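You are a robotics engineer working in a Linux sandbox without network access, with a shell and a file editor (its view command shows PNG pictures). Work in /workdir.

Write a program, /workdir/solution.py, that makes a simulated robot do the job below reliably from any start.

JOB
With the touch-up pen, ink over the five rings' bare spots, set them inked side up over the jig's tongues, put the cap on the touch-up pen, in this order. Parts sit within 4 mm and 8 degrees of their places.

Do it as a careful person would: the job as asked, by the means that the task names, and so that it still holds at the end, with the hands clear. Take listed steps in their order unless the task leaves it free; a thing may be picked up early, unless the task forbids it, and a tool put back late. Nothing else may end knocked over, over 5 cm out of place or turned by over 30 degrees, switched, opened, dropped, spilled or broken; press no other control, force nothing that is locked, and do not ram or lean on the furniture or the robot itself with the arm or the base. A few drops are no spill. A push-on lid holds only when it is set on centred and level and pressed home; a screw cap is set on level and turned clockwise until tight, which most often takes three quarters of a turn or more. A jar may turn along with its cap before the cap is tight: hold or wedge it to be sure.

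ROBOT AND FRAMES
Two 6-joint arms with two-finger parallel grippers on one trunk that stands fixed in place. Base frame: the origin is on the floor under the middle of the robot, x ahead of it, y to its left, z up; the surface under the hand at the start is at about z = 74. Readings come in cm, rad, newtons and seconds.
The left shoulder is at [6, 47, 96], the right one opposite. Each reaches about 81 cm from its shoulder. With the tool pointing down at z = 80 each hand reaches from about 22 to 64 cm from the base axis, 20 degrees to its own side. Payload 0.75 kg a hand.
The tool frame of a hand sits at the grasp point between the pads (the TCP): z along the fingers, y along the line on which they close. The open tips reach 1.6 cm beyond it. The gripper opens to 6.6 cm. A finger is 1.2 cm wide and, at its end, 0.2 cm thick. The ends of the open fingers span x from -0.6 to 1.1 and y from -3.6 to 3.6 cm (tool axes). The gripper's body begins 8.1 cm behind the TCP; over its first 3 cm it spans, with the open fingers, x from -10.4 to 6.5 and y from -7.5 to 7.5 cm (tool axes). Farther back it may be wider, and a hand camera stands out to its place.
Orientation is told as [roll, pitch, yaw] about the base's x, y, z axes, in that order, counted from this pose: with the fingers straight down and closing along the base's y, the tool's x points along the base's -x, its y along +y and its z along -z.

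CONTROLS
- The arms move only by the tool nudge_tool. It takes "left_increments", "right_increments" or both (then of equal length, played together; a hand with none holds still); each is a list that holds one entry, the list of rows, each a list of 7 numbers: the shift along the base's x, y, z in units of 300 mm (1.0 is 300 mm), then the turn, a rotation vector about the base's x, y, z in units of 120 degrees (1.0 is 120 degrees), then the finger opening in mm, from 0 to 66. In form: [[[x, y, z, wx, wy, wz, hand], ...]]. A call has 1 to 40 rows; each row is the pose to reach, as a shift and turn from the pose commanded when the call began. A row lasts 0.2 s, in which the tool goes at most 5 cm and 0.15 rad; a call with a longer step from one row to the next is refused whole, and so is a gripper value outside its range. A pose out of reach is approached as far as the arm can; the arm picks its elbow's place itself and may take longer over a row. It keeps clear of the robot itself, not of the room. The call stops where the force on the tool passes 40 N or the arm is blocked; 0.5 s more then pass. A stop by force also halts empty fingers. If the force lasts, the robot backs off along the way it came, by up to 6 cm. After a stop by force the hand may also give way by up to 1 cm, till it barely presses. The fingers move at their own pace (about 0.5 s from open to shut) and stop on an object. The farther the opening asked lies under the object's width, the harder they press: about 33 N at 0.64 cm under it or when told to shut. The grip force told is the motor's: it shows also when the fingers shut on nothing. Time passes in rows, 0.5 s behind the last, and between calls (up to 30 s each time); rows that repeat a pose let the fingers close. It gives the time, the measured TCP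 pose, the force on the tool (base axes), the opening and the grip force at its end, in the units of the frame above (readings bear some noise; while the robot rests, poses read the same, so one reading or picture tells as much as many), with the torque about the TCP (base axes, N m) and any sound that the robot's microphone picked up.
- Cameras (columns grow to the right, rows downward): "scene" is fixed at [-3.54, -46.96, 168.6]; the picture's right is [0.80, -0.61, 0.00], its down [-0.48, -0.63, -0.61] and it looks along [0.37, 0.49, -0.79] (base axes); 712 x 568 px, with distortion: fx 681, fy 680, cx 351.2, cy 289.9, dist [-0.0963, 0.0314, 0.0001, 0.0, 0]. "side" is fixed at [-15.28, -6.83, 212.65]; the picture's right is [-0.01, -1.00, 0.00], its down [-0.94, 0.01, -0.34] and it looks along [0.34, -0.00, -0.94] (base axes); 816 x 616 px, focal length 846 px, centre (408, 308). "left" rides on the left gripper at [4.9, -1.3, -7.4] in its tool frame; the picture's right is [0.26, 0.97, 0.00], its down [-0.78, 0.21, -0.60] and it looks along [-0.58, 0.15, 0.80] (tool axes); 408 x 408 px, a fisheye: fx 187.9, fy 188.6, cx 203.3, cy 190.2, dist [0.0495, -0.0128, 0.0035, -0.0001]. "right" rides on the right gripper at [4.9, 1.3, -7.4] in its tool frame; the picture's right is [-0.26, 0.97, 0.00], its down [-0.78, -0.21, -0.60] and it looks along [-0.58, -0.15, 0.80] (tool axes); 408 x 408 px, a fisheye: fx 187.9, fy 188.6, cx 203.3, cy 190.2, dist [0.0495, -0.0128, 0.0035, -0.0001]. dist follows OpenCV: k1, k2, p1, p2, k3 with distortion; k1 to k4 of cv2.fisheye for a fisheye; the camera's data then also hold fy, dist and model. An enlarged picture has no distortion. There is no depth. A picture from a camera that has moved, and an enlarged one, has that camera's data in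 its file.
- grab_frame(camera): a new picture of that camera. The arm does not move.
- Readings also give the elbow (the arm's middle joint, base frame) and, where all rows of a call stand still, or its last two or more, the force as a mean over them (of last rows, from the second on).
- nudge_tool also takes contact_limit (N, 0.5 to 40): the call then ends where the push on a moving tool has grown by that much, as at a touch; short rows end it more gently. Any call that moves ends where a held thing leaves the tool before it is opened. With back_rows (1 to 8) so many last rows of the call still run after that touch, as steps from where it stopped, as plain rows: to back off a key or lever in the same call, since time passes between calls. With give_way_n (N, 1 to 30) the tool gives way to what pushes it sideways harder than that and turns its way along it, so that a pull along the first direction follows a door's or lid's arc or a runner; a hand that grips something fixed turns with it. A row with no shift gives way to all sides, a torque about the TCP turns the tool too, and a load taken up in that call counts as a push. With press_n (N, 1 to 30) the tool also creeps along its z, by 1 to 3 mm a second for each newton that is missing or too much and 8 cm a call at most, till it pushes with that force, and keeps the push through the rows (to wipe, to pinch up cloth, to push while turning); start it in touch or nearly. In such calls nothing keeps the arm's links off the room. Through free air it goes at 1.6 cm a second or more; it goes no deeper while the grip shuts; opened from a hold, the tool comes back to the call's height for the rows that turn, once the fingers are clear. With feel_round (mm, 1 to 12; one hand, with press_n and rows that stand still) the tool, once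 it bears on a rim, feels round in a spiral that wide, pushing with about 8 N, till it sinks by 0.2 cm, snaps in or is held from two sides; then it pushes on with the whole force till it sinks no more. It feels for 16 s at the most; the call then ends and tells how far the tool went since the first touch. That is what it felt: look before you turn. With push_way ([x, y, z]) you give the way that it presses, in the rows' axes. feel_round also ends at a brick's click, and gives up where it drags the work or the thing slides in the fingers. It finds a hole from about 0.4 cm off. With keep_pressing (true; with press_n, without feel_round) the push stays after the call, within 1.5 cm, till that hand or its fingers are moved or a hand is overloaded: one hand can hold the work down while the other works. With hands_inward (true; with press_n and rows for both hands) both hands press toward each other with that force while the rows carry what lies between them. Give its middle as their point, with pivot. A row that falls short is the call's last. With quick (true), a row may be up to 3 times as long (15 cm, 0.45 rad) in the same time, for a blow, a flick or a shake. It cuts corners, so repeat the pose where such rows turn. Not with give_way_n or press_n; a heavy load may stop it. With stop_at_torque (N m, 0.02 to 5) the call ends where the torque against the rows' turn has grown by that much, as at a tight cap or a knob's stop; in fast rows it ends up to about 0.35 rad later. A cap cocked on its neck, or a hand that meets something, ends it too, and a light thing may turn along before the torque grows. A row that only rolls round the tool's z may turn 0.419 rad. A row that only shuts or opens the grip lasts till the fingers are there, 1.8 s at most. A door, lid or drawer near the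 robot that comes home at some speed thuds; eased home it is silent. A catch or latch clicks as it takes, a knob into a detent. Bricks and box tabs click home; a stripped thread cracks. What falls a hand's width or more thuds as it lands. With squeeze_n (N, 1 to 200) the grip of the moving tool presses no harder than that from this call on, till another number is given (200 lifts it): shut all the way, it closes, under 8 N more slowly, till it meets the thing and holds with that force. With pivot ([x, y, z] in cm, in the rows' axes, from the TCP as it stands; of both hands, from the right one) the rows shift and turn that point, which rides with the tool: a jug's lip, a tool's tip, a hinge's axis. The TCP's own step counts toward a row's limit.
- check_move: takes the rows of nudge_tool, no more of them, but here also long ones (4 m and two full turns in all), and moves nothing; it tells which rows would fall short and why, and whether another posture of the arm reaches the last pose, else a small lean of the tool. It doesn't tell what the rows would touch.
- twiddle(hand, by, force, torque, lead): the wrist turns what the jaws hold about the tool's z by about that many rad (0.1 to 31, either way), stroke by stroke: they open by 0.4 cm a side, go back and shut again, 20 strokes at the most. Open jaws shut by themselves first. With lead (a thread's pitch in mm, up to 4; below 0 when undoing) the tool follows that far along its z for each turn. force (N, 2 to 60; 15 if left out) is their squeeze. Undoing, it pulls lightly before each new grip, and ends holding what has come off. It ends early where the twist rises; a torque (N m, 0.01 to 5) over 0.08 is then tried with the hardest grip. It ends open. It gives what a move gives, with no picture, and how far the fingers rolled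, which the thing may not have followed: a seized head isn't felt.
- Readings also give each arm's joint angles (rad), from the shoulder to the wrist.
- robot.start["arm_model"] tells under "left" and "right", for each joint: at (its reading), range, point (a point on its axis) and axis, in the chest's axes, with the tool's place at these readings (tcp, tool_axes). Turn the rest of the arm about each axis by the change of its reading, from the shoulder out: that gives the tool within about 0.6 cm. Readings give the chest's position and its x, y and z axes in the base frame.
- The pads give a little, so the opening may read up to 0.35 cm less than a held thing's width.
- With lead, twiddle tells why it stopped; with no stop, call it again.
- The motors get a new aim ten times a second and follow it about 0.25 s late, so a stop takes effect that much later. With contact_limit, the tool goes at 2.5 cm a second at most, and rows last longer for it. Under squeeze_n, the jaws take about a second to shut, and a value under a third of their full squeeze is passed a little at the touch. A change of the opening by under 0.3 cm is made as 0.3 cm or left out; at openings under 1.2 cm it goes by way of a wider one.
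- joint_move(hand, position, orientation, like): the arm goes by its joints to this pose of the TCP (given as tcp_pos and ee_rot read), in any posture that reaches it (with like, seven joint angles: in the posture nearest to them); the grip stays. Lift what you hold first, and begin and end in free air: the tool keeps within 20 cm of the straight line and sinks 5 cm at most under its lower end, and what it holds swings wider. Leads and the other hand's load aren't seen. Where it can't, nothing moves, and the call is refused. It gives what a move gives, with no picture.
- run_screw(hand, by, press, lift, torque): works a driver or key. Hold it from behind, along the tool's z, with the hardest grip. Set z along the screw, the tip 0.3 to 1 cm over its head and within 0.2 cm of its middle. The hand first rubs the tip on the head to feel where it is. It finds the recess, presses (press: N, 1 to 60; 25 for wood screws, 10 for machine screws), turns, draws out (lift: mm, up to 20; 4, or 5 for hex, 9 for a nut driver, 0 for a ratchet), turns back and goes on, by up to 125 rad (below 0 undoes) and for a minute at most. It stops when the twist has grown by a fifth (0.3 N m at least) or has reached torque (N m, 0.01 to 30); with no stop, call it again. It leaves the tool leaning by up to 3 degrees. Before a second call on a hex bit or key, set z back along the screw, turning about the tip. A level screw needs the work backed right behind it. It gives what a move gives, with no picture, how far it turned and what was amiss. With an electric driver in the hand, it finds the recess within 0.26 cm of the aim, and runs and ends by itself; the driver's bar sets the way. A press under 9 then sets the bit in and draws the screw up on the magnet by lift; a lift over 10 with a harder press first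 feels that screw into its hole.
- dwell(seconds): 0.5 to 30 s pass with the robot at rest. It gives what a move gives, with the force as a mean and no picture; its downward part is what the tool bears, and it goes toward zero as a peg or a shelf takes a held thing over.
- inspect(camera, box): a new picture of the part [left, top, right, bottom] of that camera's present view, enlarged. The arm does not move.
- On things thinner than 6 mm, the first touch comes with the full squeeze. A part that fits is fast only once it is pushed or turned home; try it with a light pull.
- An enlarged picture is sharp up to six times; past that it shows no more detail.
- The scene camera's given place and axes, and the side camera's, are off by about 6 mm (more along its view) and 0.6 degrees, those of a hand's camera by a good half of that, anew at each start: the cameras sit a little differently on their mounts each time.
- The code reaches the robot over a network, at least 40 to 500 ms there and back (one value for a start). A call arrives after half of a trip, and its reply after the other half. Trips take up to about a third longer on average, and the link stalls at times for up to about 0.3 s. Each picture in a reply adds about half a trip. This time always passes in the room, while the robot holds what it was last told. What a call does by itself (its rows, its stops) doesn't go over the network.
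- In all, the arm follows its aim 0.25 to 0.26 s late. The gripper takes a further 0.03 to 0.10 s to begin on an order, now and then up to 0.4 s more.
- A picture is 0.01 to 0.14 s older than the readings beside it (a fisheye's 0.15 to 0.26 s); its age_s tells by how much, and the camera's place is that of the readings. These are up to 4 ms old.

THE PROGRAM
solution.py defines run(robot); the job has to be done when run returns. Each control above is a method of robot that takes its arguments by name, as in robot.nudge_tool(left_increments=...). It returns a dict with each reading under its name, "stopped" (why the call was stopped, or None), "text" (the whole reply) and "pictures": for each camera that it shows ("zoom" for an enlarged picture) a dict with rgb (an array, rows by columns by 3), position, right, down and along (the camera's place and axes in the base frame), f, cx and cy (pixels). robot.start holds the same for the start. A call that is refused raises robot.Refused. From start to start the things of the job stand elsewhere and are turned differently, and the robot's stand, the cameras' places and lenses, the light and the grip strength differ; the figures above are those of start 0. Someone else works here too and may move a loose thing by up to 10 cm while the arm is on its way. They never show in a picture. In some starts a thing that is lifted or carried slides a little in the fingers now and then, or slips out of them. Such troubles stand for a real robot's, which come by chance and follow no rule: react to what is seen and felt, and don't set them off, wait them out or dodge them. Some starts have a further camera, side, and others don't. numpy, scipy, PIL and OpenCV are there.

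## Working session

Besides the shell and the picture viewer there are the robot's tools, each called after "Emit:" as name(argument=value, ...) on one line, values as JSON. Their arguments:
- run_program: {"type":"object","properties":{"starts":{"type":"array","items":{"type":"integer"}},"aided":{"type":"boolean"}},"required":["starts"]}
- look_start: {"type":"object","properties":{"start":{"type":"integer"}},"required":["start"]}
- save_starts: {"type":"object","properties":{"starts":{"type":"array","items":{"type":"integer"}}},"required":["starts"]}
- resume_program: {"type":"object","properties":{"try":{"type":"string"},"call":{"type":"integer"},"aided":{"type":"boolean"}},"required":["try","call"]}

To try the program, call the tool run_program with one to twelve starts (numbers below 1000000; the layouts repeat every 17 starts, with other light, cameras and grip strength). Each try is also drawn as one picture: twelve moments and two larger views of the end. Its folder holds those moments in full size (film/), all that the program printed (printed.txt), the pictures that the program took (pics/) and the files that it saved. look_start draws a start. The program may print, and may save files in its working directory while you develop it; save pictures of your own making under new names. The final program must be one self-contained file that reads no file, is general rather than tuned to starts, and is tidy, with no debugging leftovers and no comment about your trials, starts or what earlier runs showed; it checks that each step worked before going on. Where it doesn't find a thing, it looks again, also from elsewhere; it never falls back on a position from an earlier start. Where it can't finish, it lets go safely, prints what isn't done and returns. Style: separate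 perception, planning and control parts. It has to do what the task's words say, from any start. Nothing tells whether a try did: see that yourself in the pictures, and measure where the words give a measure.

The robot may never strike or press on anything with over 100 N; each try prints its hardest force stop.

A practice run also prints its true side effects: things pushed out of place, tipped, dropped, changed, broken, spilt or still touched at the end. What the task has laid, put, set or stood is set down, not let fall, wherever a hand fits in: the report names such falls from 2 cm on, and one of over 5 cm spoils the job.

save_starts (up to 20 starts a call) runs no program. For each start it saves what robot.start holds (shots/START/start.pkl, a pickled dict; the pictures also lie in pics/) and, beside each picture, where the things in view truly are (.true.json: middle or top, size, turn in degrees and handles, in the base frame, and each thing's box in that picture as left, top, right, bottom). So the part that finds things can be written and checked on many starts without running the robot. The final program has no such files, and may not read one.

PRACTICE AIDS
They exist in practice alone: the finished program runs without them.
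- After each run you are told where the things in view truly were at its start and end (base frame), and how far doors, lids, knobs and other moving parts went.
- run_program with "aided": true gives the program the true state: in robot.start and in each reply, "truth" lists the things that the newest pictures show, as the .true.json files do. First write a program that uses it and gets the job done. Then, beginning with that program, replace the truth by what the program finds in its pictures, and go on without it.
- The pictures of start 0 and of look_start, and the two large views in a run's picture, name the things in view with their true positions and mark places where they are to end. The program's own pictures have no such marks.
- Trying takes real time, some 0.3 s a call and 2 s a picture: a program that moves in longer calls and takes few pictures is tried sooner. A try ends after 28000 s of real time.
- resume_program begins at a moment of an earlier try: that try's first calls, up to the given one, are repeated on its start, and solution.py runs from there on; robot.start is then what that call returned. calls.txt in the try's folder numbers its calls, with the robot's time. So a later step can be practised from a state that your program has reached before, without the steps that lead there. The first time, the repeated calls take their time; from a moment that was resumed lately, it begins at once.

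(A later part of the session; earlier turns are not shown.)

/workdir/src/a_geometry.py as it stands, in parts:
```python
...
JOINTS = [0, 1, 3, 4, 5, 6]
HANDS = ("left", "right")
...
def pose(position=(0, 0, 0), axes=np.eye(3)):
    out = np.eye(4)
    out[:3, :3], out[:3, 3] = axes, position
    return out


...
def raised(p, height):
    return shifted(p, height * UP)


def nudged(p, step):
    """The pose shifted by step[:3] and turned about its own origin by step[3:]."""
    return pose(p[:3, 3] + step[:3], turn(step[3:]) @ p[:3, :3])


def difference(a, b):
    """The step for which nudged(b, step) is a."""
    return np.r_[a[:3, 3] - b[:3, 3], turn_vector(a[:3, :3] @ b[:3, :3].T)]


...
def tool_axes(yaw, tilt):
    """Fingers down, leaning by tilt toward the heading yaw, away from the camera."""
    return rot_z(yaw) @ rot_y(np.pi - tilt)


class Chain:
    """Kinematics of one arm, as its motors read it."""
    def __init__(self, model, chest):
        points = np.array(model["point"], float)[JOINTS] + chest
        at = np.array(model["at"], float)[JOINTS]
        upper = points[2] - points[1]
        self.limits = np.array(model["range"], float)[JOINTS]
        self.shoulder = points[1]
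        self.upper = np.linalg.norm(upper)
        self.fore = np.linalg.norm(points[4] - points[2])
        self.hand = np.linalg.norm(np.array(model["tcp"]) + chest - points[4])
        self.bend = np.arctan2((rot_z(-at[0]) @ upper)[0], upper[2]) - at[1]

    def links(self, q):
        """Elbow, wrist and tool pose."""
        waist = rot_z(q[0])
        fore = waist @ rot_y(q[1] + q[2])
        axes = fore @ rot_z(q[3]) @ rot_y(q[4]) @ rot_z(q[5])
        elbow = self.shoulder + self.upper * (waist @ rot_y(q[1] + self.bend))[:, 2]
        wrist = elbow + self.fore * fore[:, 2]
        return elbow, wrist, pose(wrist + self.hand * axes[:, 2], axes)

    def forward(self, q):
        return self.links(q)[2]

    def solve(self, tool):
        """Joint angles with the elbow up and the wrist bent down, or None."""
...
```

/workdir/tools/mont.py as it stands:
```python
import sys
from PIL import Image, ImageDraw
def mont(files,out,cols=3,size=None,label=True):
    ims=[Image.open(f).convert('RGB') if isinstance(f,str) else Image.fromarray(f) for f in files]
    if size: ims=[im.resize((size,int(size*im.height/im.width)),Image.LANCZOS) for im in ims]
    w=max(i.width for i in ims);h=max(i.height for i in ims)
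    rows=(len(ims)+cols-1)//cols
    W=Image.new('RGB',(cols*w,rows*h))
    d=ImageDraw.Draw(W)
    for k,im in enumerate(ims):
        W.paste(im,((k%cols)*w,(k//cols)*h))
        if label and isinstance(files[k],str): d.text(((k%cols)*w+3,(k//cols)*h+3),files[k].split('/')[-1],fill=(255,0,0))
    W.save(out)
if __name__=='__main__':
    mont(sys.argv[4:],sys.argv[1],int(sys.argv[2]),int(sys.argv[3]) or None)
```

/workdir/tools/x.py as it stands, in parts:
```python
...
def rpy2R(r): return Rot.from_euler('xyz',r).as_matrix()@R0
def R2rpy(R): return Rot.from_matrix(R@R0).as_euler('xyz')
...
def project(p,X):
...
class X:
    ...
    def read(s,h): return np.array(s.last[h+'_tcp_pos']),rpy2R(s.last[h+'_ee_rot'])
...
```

```bash
cd /workdir && cat > /tmp/a.py <<'E'
import sys,pickle; sys.path[:0]=['/workdir/src','/workdir/tools']
from a_geometry import *
np.set_printoptions(precision=1,suppress=True,linewidth=170)
S=pickle.load(open('shots/0/start.pkl','rb')); print(S['arm_model']['left'])
for s in (0,5,15):
    D=pickle.load(open(f'runs/007_start{s}/fric.pkl','rb'))
    D=[d for d in D if d[0]=='right']
    for i in range(0,len(D),4):
        G=D[i:i+4]; q0=G[0][1]; o=[]
        for j in range(6):
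            o.append(' '.join('%+3.0f/%+3.0f'%((g[3][j]-q0[j])*1e3,(g[4][j]-q0[j])*1e3) for g in sorted(G,key=lambda g:-g[2][j])[::3]))
        print(s,np.round(q0,2).round(2).tolist(),' | '.join(o))
E
python /tmp/a.py
```

```text
{'at': [1.08769, 0.53948, 0.0, 0.75154, 0.00052, 1.86331, 1.08594], 'range': [[-3.05433, 3.05433], [-1.81514, 1.22173], [0.0, 0.0], [0.03491, 3.10669], [-3.05433, 3.05433], [-1.8326, 2.19911], [-3.05433, 3.05433]], 'point': [[6.0, 47.0, -4.8], [6.0, 47.0, 0.0], [6.0, 47.0, 0.0], [15.53, 28.83, 22.68], [24.46, 11.81, 28.2], [28.93, 3.3, 30.96], [28.86, 3.41, 20.49]], 'axis': [[0.0, 0.0, -1.0], [0.8855, 0.4646, 0.0], [0.0, 0.0, 0.0], [0.8855, 0.4646, 0.0], [-0.4466, 0.8511, -0.276], [0.8856, 0.4645, -0.0005], [0.0064, -0.0112, 0.9999]], 'slides': [False, False, False, False, False, False, False], 'tcp': [28.81, 3.52, 10.99], 'tool_axes': [[-1.0, 0.0009, 0.0056], [0.001, 0.9999, 0.0112], [-0.0056, 0.0112, -0.9999]]}
0 [0.57, -0.18, 2.52, -0.15, 0.66, 0.69]  +1/ +1  -1/ -3 |  -1/ +2 +20/+20 |  -2/ -0 +13/+10 |  -0/ -0  +1/ +1 |  -0/ -0  +7/ +5 |  -2/ -2  +7/ +7
0 [0.94, 0.35, 1.84, -0.14, 0.62, 0.34]  +1/ +1  +8/ +7 |  +6/ +6 +37/+36 |  +0/ +2 +12/+10 |  -6/ -6  +4/ +4 |  -5/ -5  +6/ +6 |  -3/ -3  +1/ +1
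0 [1.06, 0.65, 1.25, -0.33, 0.68, 0.55]  -5/ -4  -0/ -0 | +13/+13 +41/+41 | -13/-11 +22/+20 |  +7/ +7  +9/ +7 |  +8/ +8  -0/ -2 | -15/-15  -4/ -4
0 [0.98, 0.68, 1.35, -0.91, 0.84, 1.52]  -2/ -2  +3/ +1 | +11/+11 +47/+47 |  -1/ -1 +10/ +8 |  +3/ +3 +10/+10 |  +0/ +2  +3/ +2 |  -7/ -7  +1/ -0
0 [0.94, -0.01, 1.63, -0.17, 1.51, 1.47]  -3/ +1  +2/ +1 |  +4/ +4 +35/+34 |  -5/ -3 +16/+14 |  +3/ +3  +8/ +8 |  -2/ -2  +4/ +4 |  -2/ -0  +2/ +2
0 [0.99, 0.46, 1.22, -0.18, 0.97, 0.36]  -2/ -2  +3/ +3 | +11/+13 +42/+41 |  +4/ +6 +20/+14 |  +2/ +2  -0/ -0 |  -6/ -6  +1/ +1 |  -4/ -4 +10/+10
0 [0.42, 0.19, 1.91, -0.03, 0.78, 0.09]  -5/ -5  +4/ +4 |  -1/ +0 +32/+30 |  +4/ +6 +18/+16 |  -0/ -0  +3/ +3 |  -5/ -5  +9/ +9 |  -4/ -4  +3/ +3
5 [0.57, -0.18, 2.52, -0.15, 0.66, 0.69] -10/-10  +3/ +1 |  +3/ +3 +26/+26 |  -6/ -4 +12/+10 |  -2/ -2  +5/ +5 |  -5/ -5  +6/ +4 | -18/-18  +1/ +1
5 [0.94, 0.35, 1.84, -0.14, 0.62, 0.34]  -4/ -4  +1/ +1 |  +4/ +4 +41/+39 | -11/ -9 +16/+14 |  +4/ +4  +4/ +2 |  -5/ -5  +2/ +1 |  -6/ -6  -3/ -1
5 [1.06, 0.65, 1.25, -0.33, 0.68, 0.55]  -2/ -2  +3/ +3 |  +6/ +6 +51/+50 |  +3/ +4 +17/+13 |  -1/ +0  -5/ -7 |  -6/ -6  +8/ +8 |  -2/ -2  +6/ +6
5 [0.98, 0.68, 1.35, -0.91, 0.84, 1.52]  -2/ -2  +3/ +3 |  +3/ +3 +48/+47 |  -3/ +3 +13/+11 |  +0/ +0  +8/ +7 |  -7/ -7  +5/ +3 |  -4/ -4  +3/ +3
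5 [0.94, -0.01, 1.63, -0.17, 1.51, 1.47]  -3/ -3  +1/ -1 |  +1/ +1 +28/+28 |  -1/ -0 +20/+16 |  -1/ -1  +3/ +3 |  -4/ -4  +1/ +1 |  -5/ -5  -2/ -2
5 [0.99, 0.45, 1.22, -0.18, 0.97, 0.36]  -2/ -2  +2/ +2 |  +4/ +4 +44/+44 |  -4/ -2 +19/+15 |  -0/ -0  +3/ +3 |  +1/ +1  +3/ +3 |  -9/ -9  +5/ +5
5 [0.42, 0.19, 1.91, -0.03, 0.78, 0.09]  -3/ -1  +2/ +1 |  +1/ +3 +40/+40 |  -1/ +1 +10/ +8 |  -4/ -4  +2/ +2 |  -4/ -4  +1/ +1 |  -0/ +1  +5/ +5
15 [0.57, -0.18, 2.52, -0.15, 0.66, 0.69]  -8/ -8  +1/ +1 |  -6/ -5 +25/+23 |  -1/ +0  +9/ +7 |  +7/ +7  +5/ +5 |  -5/ -5  +5/ +5 |  -9/ -9  +0/ +0
15 [0.94, 0.35, 1.84, -0.14, 0.62, 0.34]  +0/ +0  +0/ +0 |  +3/ +3 +48/+46 |  +9/ +9  +5/ +3 |  -5/ -1  +2/ +1 |  +3/ +3  +9/ +9 | -15/-13  +2/ +2
15 [1.06, 0.65, 1.25, -0.33, 0.68, 0.55]  -2/ -2  +3/ +3 |  +8/ +9 +51/+50 |  -4/ -3 +17/+13 |  -7/ -7  +2/ +2 |  +3/ +3  +5/ +5 |  -8/ -8  +6/ +6
15 [0.98, 0.68, 1.35, -0.91, 0.84, 1.52]  -4/ -4  +1/ +1 |  +5/ +5 +52/+52 |  +8/+10  +6/ +4 |  -1/ -1 +13/ +9 |  -9/ -9  +7/ +5 |  +1/ +1  -0/ -0
15 [0.94, -0.01, 1.63, -0.17, 1.51, 1.47]  -1/ -1  +4/ +2 |  -3/ -1 +35/+34 |  +4/ +4  +7/ +6 |  -2/ +3  +6/ +6 |  -7/ -5  +5/ +4 |  -2/ -2  -0/ -0
15 [0.99, 0.46, 1.22, -0.18, 0.97, 0.36]  +0/ +0  +3/ +3 |  +6/ +6 +44/+42 |  -4/ -4 +10/ +8 |  -4/ -4  +3/ +2 |  -3/ -1  -4/ -4 |  +0/ +0  +3/ +3
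15 [0.42, 0.19, 1.91, -0.03, 0.78, 0.09]  -5/ -3  +1/ +1 |  +0/ +0 +37/+37 |  +6/ +6 +16/+14 |  -2/ -2  +2/ +2 |  -6/ -6  +2/ +1 |  -6/ -0  +7/ +7
```

```bash
cd /workdir && python - <<'E'
s=open('src/a_geometry.py').read()
s=s.replace('''        at = np.array(model["at"], float)[JOINTS]
        upper = points[2] - points[1]
        self.limits = np.array(model["range"], float)[JOINTS]
''','''        mirror = np.sign(model["axis"][0][2])
        self.signs = np.array([mirror, 1, 1, mirror, 1, mirror])
        at = self.angles(model["at"])
        upper = points[2] - points[1]
        self.limits = np.sort(np.array(model["range"])[JOINTS] * self.signs[:, None])
''')
s=s.replace('''    def links(self, q):''','''    def angles(self, readings):
        return np.array(readings, float)[JOINTS] * self.signs

    def links(self, q):''')
open('src/a_geometry.py','w').write(s)
E
cat > tools/exp_fric.py <<'E'
import sys,pickle; sys.path[:0]=['/workdir/src','/workdir/tools']
from a_geometry import *
import x as XX
np.set_printoptions(precision=1,suppress=True,linewidth=170,floatmode='fixed',sign='+')
def run(robot):
    S=robot.start
    C={h:Chain(S['arm_model'][h],np.array([0,0,96.])) for h in HANDS}
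    cmd={}
    for h,s in (('left',1),('right',-1)):
        T=pose([35,45*s,105],tool_axes(0,0))
        r=robot.joint_move(hand=h,position=T[:3,3].tolist(),orientation=XX.R2rpy(T[:3,:3]).tolist()); cmd[h]=T
        q=C[h].angles(r[h+'_joint angles']); print(h,difference(C[h].forward(q),pose(r[h+'_tcp_pos'],XX.rpy2R(r[h+'_ee_rot'])))*[10,10,10,1e3,1e3,1e3])
    h='right'
    def go(Ts,tag='',**kw):
        rows=[]
        for T in Ts:
            d=difference(T,cmd[h]); rows.append([*(d[:3]/30),*(d[3:]/np.radians(120)),66.])
        r=robot.nudge_tool(**{h+'_increments':[[[float(v) for v in w] for w in rows]]},**kw); cmd[h]=T
        q=C[h].angles(r[h+'_joint angles'])
        if tag: print(tag,difference(pose(r[h+'_tcp_pos'],XX.rpy2R(r[h+'_ee_rot'])),T)*[10,10,10,1e3,1e3,1e3],(q-C[h].solve(T))*1e3)
    def line(a,b,n): return [nudged(a,difference(b,a)*k/n) for k in range(1,n+1)]
    A=pose([38,-10,100],tool_axes(.7,.5)); go(line(cmd[h],A,15))
    B=nudged(A,np.array([3,-3,4,.1,.1,.1]))
    for k in range(6): go(line(A,B,4)); go(line(B,A,4)+[A],'two calls')
    for k in range(6): go(line(A,B,4)+line(B,A,4)+[A],'one call ')
    for k in range(4): go([A,A],'stay     ')
    for k in range(6): go(line(A,B,4)+line(B,A,4)+[A]*8,'long hold')
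    T=A
    for k in range(10): T=raised(T,-.1); go([T],'down 1mm ')
    for k in range(10): T=raised(T,-.02); go([T],'down .2mm')
    for k in range(6): go(line(T,raised(T,-.5),5),'down 5mm '); T=raised(T,-.5)
    for k in range(6): go(line(T,raised(T,-.3),3),'cl down 3',contact_limit=30.); T=raised(T,-.3)
E
```

```text
(no output)
```

Emit:
run_program(starts=[0])

```text
start 0: the program ran to its end; ended at 101 s after 63 calls; force stops 0; side effects: none; picture: runs/008_start0/film.png
truly, at the start (base frame, cm): touch-up pen middle [40.3, -33.3, 81.7], turned -101.0 degrees; drying jig middle [43.4, 4.0, 75.5], turned -90.0 degrees; coated ring middle [32.3, 22.8, 74.2], turned -115.0 degrees; coated ring middle [33.2, -17.9, 74.2], turned -4.0 degrees; coated ring middle [33.6, 5.6, 74.2], turned 152.0 degrees; coated ring middle [26.1, -3.3, 74.2], turned -51.0 degrees; coated ring middle [26.0, -19.6, 74.2], turned -13.0 degrees; pen holder middle [41.1, -30.1, 77.3], turned -101.0 degrees; pen cap middle [41.6, -27.2, 76.5], turned -101.0 degrees; ring bundle middle [39.6, -64.0, 76.1], turned -75.0 degrees
truly, at the end (base frame, cm): touch-up pen middle [40.3, -33.3, 81.7], turned -101.0 degrees; drying jig middle [43.4, 4.0, 75.5], turned -90.0 degrees; coated ring middle [32.3, 22.8, 74.2], turned -115.0 degrees; coated ring middle [33.2, -17.9, 74.2], turned -4.0 degrees; coated ring middle [33.6, 5.6, 74.2], turned 152.0 degrees; coated ring middle [26.1, -3.3, 74.2], turned -51.0 degrees; coated ring middle [26.0, -19.6, 74.2], turned -13.0 degrees; pen cap middle [41.6, -27.2, 76.5], turned -101.0 degrees; pen holder middle [41.1, -30.1, 77.3], turned -101.0 degrees; drying leaflet middle [65.4, 16.3, 87.3], turned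 -97.0 degrees; raw d-ring middle [37.5, 74.5, 76.6], turned -90.0 degrees; raw rectangle ring middle [33.2, 74.5, 76.5], turned -90.0 degrees; raw slider middle [28.9, 74.5, 76.5], turned -90.0 degrees; raw rectangle ring middle [41.8, 74.5, 76.5], turned -90.0 degrees; raw slider middle [46.1, 74.5, 76.5], turned -90.0 degrees; casting holder middle [39.6, 74.5, 74.8], turned -90.0 degrees
-2.1 -3.9 -7.2 +4.4 +0.6] [-5.8 +4.6 +4.8 +1.7 +1.0 -6.6]
long hold [-0.1 -1.6 -4.5 -9.8 +6.1 -1.9] [-1.8 +4.6 +5.8 -0.3 +2.0 -1.6]
down 1mm  [-0.1 -1.4 -3.6 -8.5 +5.9 -1.4] [-1.8 +3.8 +3.5 +0.1 +4.1 -2.1]
down 1mm  [-0.3 -1.4 -3.1 -6.5 +5.0 -1.0] [-1.8 +3.0 +3.1 +0.4 +3.3 -2.7]
down 1mm  [-0.2 -1.5 -2.7 -6.5 +5.0 -1.0] [-1.8 +2.2 +2.8 +0.8 +3.4 -1.2]
down 1mm  [-0.2 -1.4 -2.1 -5.2 +3.5 -1.0] [-0.8 +1.3 +2.5 +1.2 +4.5 -1.8]
down 1mm  [+0.0 -1.3 -2.2 -5.2 +3.5 -1.0] [-0.8 +2.5 +3.2 +0.5 +2.6 -2.3]
down 1mm  [-0.7 -1.8 -3.4 -6.5 +5.0 -1.0] [-0.8 +1.6 +7.9 +0.9 +1.7 -1.9]
down 1mm  [-0.9 -1.9 -2.8 -7.1 +5.7 +1.0] [-0.8 +0.8 +5.6 +1.3 +2.9 -2.4]
down 1mm  [-0.6 -1.6 -2.6 -7.1 +5.7 +1.0] [-0.8 +1.9 +3.3 +1.7 +5.0 -3.0]
down 1mm  [-0.4 -1.4 -2.1 -5.2 +3.5 +1.0] [-0.8 +1.0 +3.0 +2.0 +2.1 -3.5]
down 1mm  [-0.5 -1.0 -2.2 -5.2 +3.5 +1.0] [-0.8 +2.2 +3.8 +2.4 +2.2 -4.1]
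down .2mm [-0.6 -1.1 -2.4 -5.2 +3.5 +1.0] [-0.8 +2.0 +3.3 +2.5 +2.8 -4.2]
down .2mm [-0.6 -1.3 -2.4 -5.2 +3.5 +1.0] [-0.8 +1.8 +2.9 +2.6 +1.4 -4.3]
down .2mm [-0.6 -1.3 -2.4 -6.5 +5.0 +1.0] [-0.8 +1.6 +4.4 +2.7 +2.1 -4.4]
down .2mm [-0.6 -1.4 -2.5 -6.5 +5.0 +1.0] [-0.8 +1.4 +4.0 +0.7 +2.7 -4.5]
down .2mm [-0.6 -1.4 -2.5 -6.5 +5.0 -1.0] [-0.8 +1.3 +3.6 +0.8 +3.3 -0.6]
down .2mm [-0.8 -1.4 -3.2 -7.8 +6.5 -1.0] [-0.8 +2.1 +3.1 +0.9 +3.9 -0.7]
down .2mm [-0.8 -1.4 -3.2 -8.5 +5.9 -0.4] [-0.8 +3.9 +4.7 +1.0 +4.5 -0.9]
down .2mm [-0.6 -1.1 -3.3 -7.8 +6.5 -1.0] [-0.8 +3.7 +4.2 +1.1 +3.2 -1.0]
down .2mm [-0.5 -0.9 -4.1 -8.5 +4.6 +0.1] [-0.8 +5.5 +3.8 -0.9 +2.8 -1.1]
down .2mm [-0.5 -1.0 -4.1 -8.5 +4.6 +0.1] [-0.8 +5.3 +3.3 -0.8 +3.4 -1.2]
down 5mm  [-0.2 -0.5 -1.9 -6.5 +5.0 +1.0] [-0.8 +3.7 -0.6 +1.2 +4.9 -4.1]
down 5mm  [-0.6 -0.6 -2.4 -6.5 +5.0 +1.0] [-0.8 +2.8 +2.7 +1.3 +4.4 -4.0]
down 5mm  [-0.4 -0.5 -1.3 -5.2 +3.5 +1.0] [-0.8 +2.6 -0.7 +2.5 +5.8 -3.1]
down 5mm  [-0.2 -0.1 -1.6 -5.2 +3.5 +1.0] [-0.8 +2.2 -0.9 +0.8 +5.2 -3.2]
down 5mm  [-0.4 -0.5 -2.3 -5.2 +3.5 +1.0] [-0.8 +3.6 +0.3 +0.2 +3.5 -2.4]
down 5mm  [-0.2 -0.4 -2.4 -5.2 +3.5 +1.0] [-0.8 +4.7 +0.7 +0.7 +2.8 -2.8]
cl down 3 [-0.1 -0.3 -2.1 -6.6 +2.3 +0.1] [-0.8 +5.1 -0.9 +0.3 +5.0 -2.8]
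cl down 3 [+0.0 -0.4 -1.9 -7.9 +3.8 +1.1] [-0.8 +4.3 -1.4 -0.1 +5.1 -2.9]
cl down 3 [+0.0 -0.6 -1.8 -6.6 +2.3 -1.9] [-0.8 +4.5 -1.9 -1.4 +6.2 -0.1]
cl down 3 [-0.4 -0.8 -2.4 -5.2 +3.5 +1.0] [-0.8 +1.7 +1.8 +0.3 +2.3 -0.2]
cl down 3 [-0.5 -0.5 -2.4 -6.6 +2.3 +1.1] [-0.8 +3.7 +1.6 +0.0 +1.4 -2.5]
cl down 3 [-0.2 -0.3 -2.4 -5.2 +3.4 +2.0] [-0.8 +4.6 -0.5 -0.2 +1.5 -3.8]
```

```bash
cd /workdir && head -26 runs/008_start0/printed.txt
```

```text
left [+0.0 -0.3 +0.2 -1.7 +0.5 -0.8]
right [-0.2 -0.0 -0.1 +0.2 +1.1 +0.1]
two calls [+1.2 -0.3 -2.2 -7.1 +5.8 -1.0] [-1.8 +6.6 -6.2 +3.7 +7.0 -5.6]
two calls [+0.5 -1.3 -4.3 -7.1 +8.4 +2.0] [ -3.8  +6.6  +0.8  +6.7  +2.0 -10.6]
two calls [+0.0 -1.2 -2.3 -9.1 +6.7 -0.4] [ -1.8  +4.6  -2.2  +1.7 +11.0  -3.6]
two calls [+0.3 -1.2 -3.3 -3.1 +7.8 -1.6] [-3.8 +4.6 +2.8 +6.7 +1.0 -5.6]
two calls [ +0.3  -2.8  -4.5 -11.0 +10.3  +0.1] [ -5.8  +4.6  +4.8  +8.7  +6.0 -12.6]
two calls [-0.2 -1.7 -2.9 -9.7 +8.8 +1.1] [-1.8 +3.6 +2.8 +3.7 +7.0 -5.6]
one call  [+0.6 -1.1 -2.2 -7.1 +5.8 -1.0] [-3.8 +4.6 -2.2 +3.7 +7.0 -5.6]
one call  [+0.6 -1.0 -1.7 -6.4 +7.7 -2.0] [ -3.8  +4.6  -4.2  +5.7 +11.0  -5.6]
one call  [ -0.6  -1.9  -4.7 -10.4  +9.6  -0.9] [-1.8 +4.6 +5.8 +3.7 +4.0 -5.6]
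one call  [+0.3 -0.6 -3.1 -6.5 +5.0 +0.0] [-1.8 +4.6 +2.8 +3.7 +1.0 -5.6]
one call  [+1.4 -0.9 -1.3 -5.8 +6.9 -2.0] [ -3.8  +4.6  -6.2  +3.7 +11.0  -6.6]
one call  [+0.8 -1.5 -2.9 -3.1 +9.2 -1.1] [-5.8 +4.6 -1.2 +8.7 +6.0 -8.6]
stay      [ +0.7  -1.6  -3.3  -5.1 +10.1  -0.6] [-5.8 +4.6 -1.2 +8.7 +6.0 -8.6]
stay      [+0.8 -1.4 -3.6 -6.4 +9.0 -1.5] [-5.8 +4.6 +0.8 +8.7 +4.0 -8.6]
stay      [ +0.7  -1.5  -3.9  -7.0 +11.1  -1.1] [-5.8 +6.6 +0.8 +8.7 +4.0 -8.6]
stay      [ +0.3  -1.8  -4.1  -7.0 +11.1  -1.1] [-5.8 +6.6 +0.8 +8.7 +4.0 -8.6]
long hold [+0.2 -1.6 -4.4 -8.5 +5.9 -1.4] [-1.8 +6.6 +4.8 -1.3 +2.0 +0.4]
long hold [+0.3 -1.2 -5.2 -4.4 +9.4 -1.6] [-3.8 +6.6 +5.8 +6.7 -3.0 -5.6]
long hold [+0.7 -0.7 -2.2 -7.8 +3.8 +0.1] [-1.8 +4.6 -2.2 -0.3 +6.0 -3.6]
long hold [-0.6 -1.5 -4.8 -5.7 +9.5 +0.9] [-1.8 +4.6 +5.8 +5.7 +1.0 -5.6]
long hold [+1.1 -2.1 -3.9 -7.2 +4.4 +0.6] [-5.8 +4.6 +4.8 +1.7 +1.0 -6.6]
long hold [-0.1 -1.6 -4.5 -9.8 +6.1 -1.9] [-1.8 +4.6 +5.8 -0.3 +2.0 -1.6]
down 1mm  [-0.1 -1.4 -3.6 -8.5 +5.9 -1.4] [-1.8 +3.8 +3.5 +0.1 +4.1 -2.1]
down 1mm  [-0.3 -1.4 -3.1 -6.5 +5.0 -1.0] [-1.8 +3.0 +3.1 +0.4 +3.3 -2.7]
```

```bash
cd /workdir && cat > /tmp/a.py <<'E'
import sys; sys.path.insert(0,'/workdir/tools')
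from x import *
from mont import mont
D=pickle.load(open('runs/004_start0/log.pkl','rb'));L=D['log']
ims=[]
for k in (18,20):
    e=L[k];p=e['pic']; w=e['read']['left_gripper_width']; R=rpy2R(e['read']['left_ee_rot']); t=np.array(e['read']['left_tcp_pos'])
    sc=2; im=cv2.resize(np.clip(255*(p['rgb']/255.)**.6,0,255).astype(np.uint8),None,fx=sc,fy=sc,interpolation=cv2.INTER_CUBIC)
    for s in(-1,1):
        for x,c in((-.6,(0,0,255)),(0,(0,255,0)),(.6,(255,255,0)),(1.1,(255,0,0))):
            for z in np.arange(1.6,-7,-1):
                u=project(p,t+R@[x,s*w/2,z])[0]*sc; cv2.circle(im,(int(u[0]),int(u[1])),2,c,-1)
    ims.append(im[100:]); print(w)
mont(ims,'/tmp/m.png',2)
E
python /tmp/a.py
```

```text
6.6
0.0
```

View /tmp/m.png

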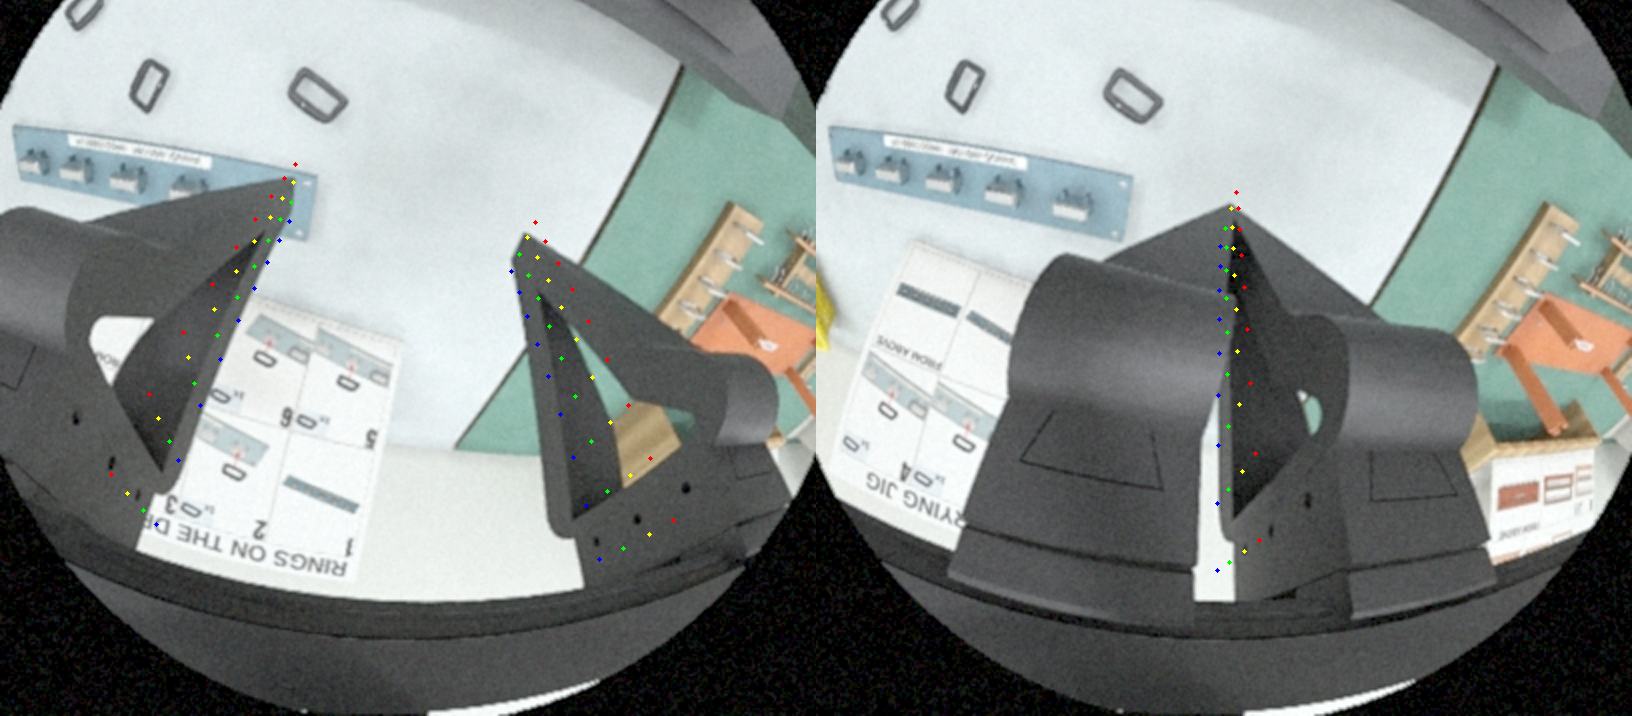

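```bash
cd /workdir && python tools/kin.py 2>&1 | grep -v fk | grep -E "raw|jb"; python - <<'E'
import pickle,numpy as np
D=pickle.load(open('/workdir/runs/005_start0/log.pkl','rb'))
e=D['log'][10]; print(e['pic'].keys(), e['read'].keys())
E
grep -n "" runs/006_start0/calls.txt | sed -n 1,3p
```

```text
005_start0 left 27 raw std [1.19 1.67 2.07 0.4  0.69 0.32]
    jb [0.45 0.32 1.01 0.16 0.17 0.06] [ 0.15 -0.06 -0.36  0.08 -0.08 -1.86  0.24  0.16 -0.32 -0.61  0.73  0.1   0.03  0.17]
    jbg [0.45 0.35 1.13 0.12 0.13 0.06] [ 0.14 -0.06 -0.36  0.09 -0.08 -1.85  0.24  0.41 -0.21 -0.61  0.75  0.06  0.08  0.22 -0.01 -0.11  0.03  0.13]
005_start0 right 28 raw std [3.07 2.43 2.54 0.42 0.84 0.71]
    jb [0.55 0.35 0.93 0.15 0.3  0.1 ] [-0.17 -0.11 -0.04 -0.46  0.1  -0.55 -0.73  0.35 -0.44  1.73 -1.52 -0.67 -0.05  0.2 ]
    jbg [0.52 0.35 0.87 0.13 0.28 0.11] [-0.17 -0.11 -0.05 -0.47  0.13 -0.56 -0.74  0.47 -0.49  1.73 -1.51 -0.69 -0.07  0.2  -0.01 -0.01 -0.14 -0.09]
005_start5 left 28 raw std [4.31 3.89 3.24 1.16 1.77 1.3 ]
    jb [0.34 0.5  0.56 0.14 0.29 0.16] [-0.22 -0.13 -0.39 -0.06 -0.22  4.05 -0.69  0.1   0.19  2.19 -2.7  -0.79  0.12  0.25]
    jbg [0.44 0.47 0.65 0.15 0.26 0.14] [-0.23 -0.13 -0.43 -0.05 -0.18  4.06 -0.71  0.21 -0.37  2.18 -2.72 -0.8   0.1   0.2  -0.03  0.23 -0.21 -0.39]
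005_start5 right 28 raw std [1.31 1.65 2.86 0.49 0.53 0.46]
    jb [0.49 0.43 0.92 0.17 0.26 0.12] [-0.25  0.05  0.05  0.04 -0.05 -0.77 -0.89  0.64 -0.54  2.34 -0.29 -0.25 -0.31  0.53]
    jbg [0.39 0.3  0.85 0.14 0.3  0.15] [-0.27  0.06 -0.07  0.02  0.01 -0.73 -0.85  0.26 -0.31  2.29 -0.05 -0.19 -0.31  0.31  0.05 -0.09  0.02 -0.61]
005_start15 left 28 raw std [1.32 1.87 2.92 0.92 0.89 0.72]
    jb [0.44 0.37 0.93 0.18 0.23 0.11] [ 0.02 -0.09 -0.16  0.04  0.53  2.97 -0.73 -0.13 -0.34  2.7   1.44  0.3   0.17 -0.06]
    jbg [0.49 0.28 0.73 0.12 0.24 0.13] [ 0.02 -0.09 -0.18  0.06  0.54  2.98 -0.77  0.35 -0.9   2.69  1.46  0.27  0.15 -0.02 -0.07  0.17 -0.2  -0.3 ]
005_start15 right 28 raw std [2.88 8.8  3.91 0.96 1.16 0.64]
    jb [0.34 0.42 0.53 0.13 0.13 0.07] [-0.59 -0.29  0.52  0.53  0.11 -4.11  0.63  0.25  0.06 -1.43 -0.04  0.22 -0.07  0.38]
    jbg [0.41 0.4  0.4  0.09 0.17 0.08] [-0.6  -0.29  0.46  0.5   0.17 -4.12  0.61  0.62  0.02 -1.42  0.03  0.17 -0.08  0.37 -0.04 -0.05 -0.28 -0.28]
dict_keys(['position', 'right', 'down', 'along', 'f', 'cx', 'cy', 'fy', 'dist', 'model', 'age_s', 'rgb']) dict_keys(['stopped', 'time_s', 'left_tcp_pos', 'left_ee_rot', 'left_wrist_force', 'left_mean force', 'left_torque', 'left_gripper_width', 'left_grasp_force', 'left_joint angles', 'left_elbow', 'right_tcp_pos', 'right_ee_rot', 'right_wrist_force', 'right_mean force', 'right_torque', 'right_gripper_width', 'right_grasp_force', 'right_joint angles', 'right_elbow', "right joints allow a turn about the tool's z of", 'chest position', 'chest axes', 'truth'])
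1:1 3.8 s nudge_tool
2:2 6.0 s joint_move
3:3 6.8 s nudge_tool
```

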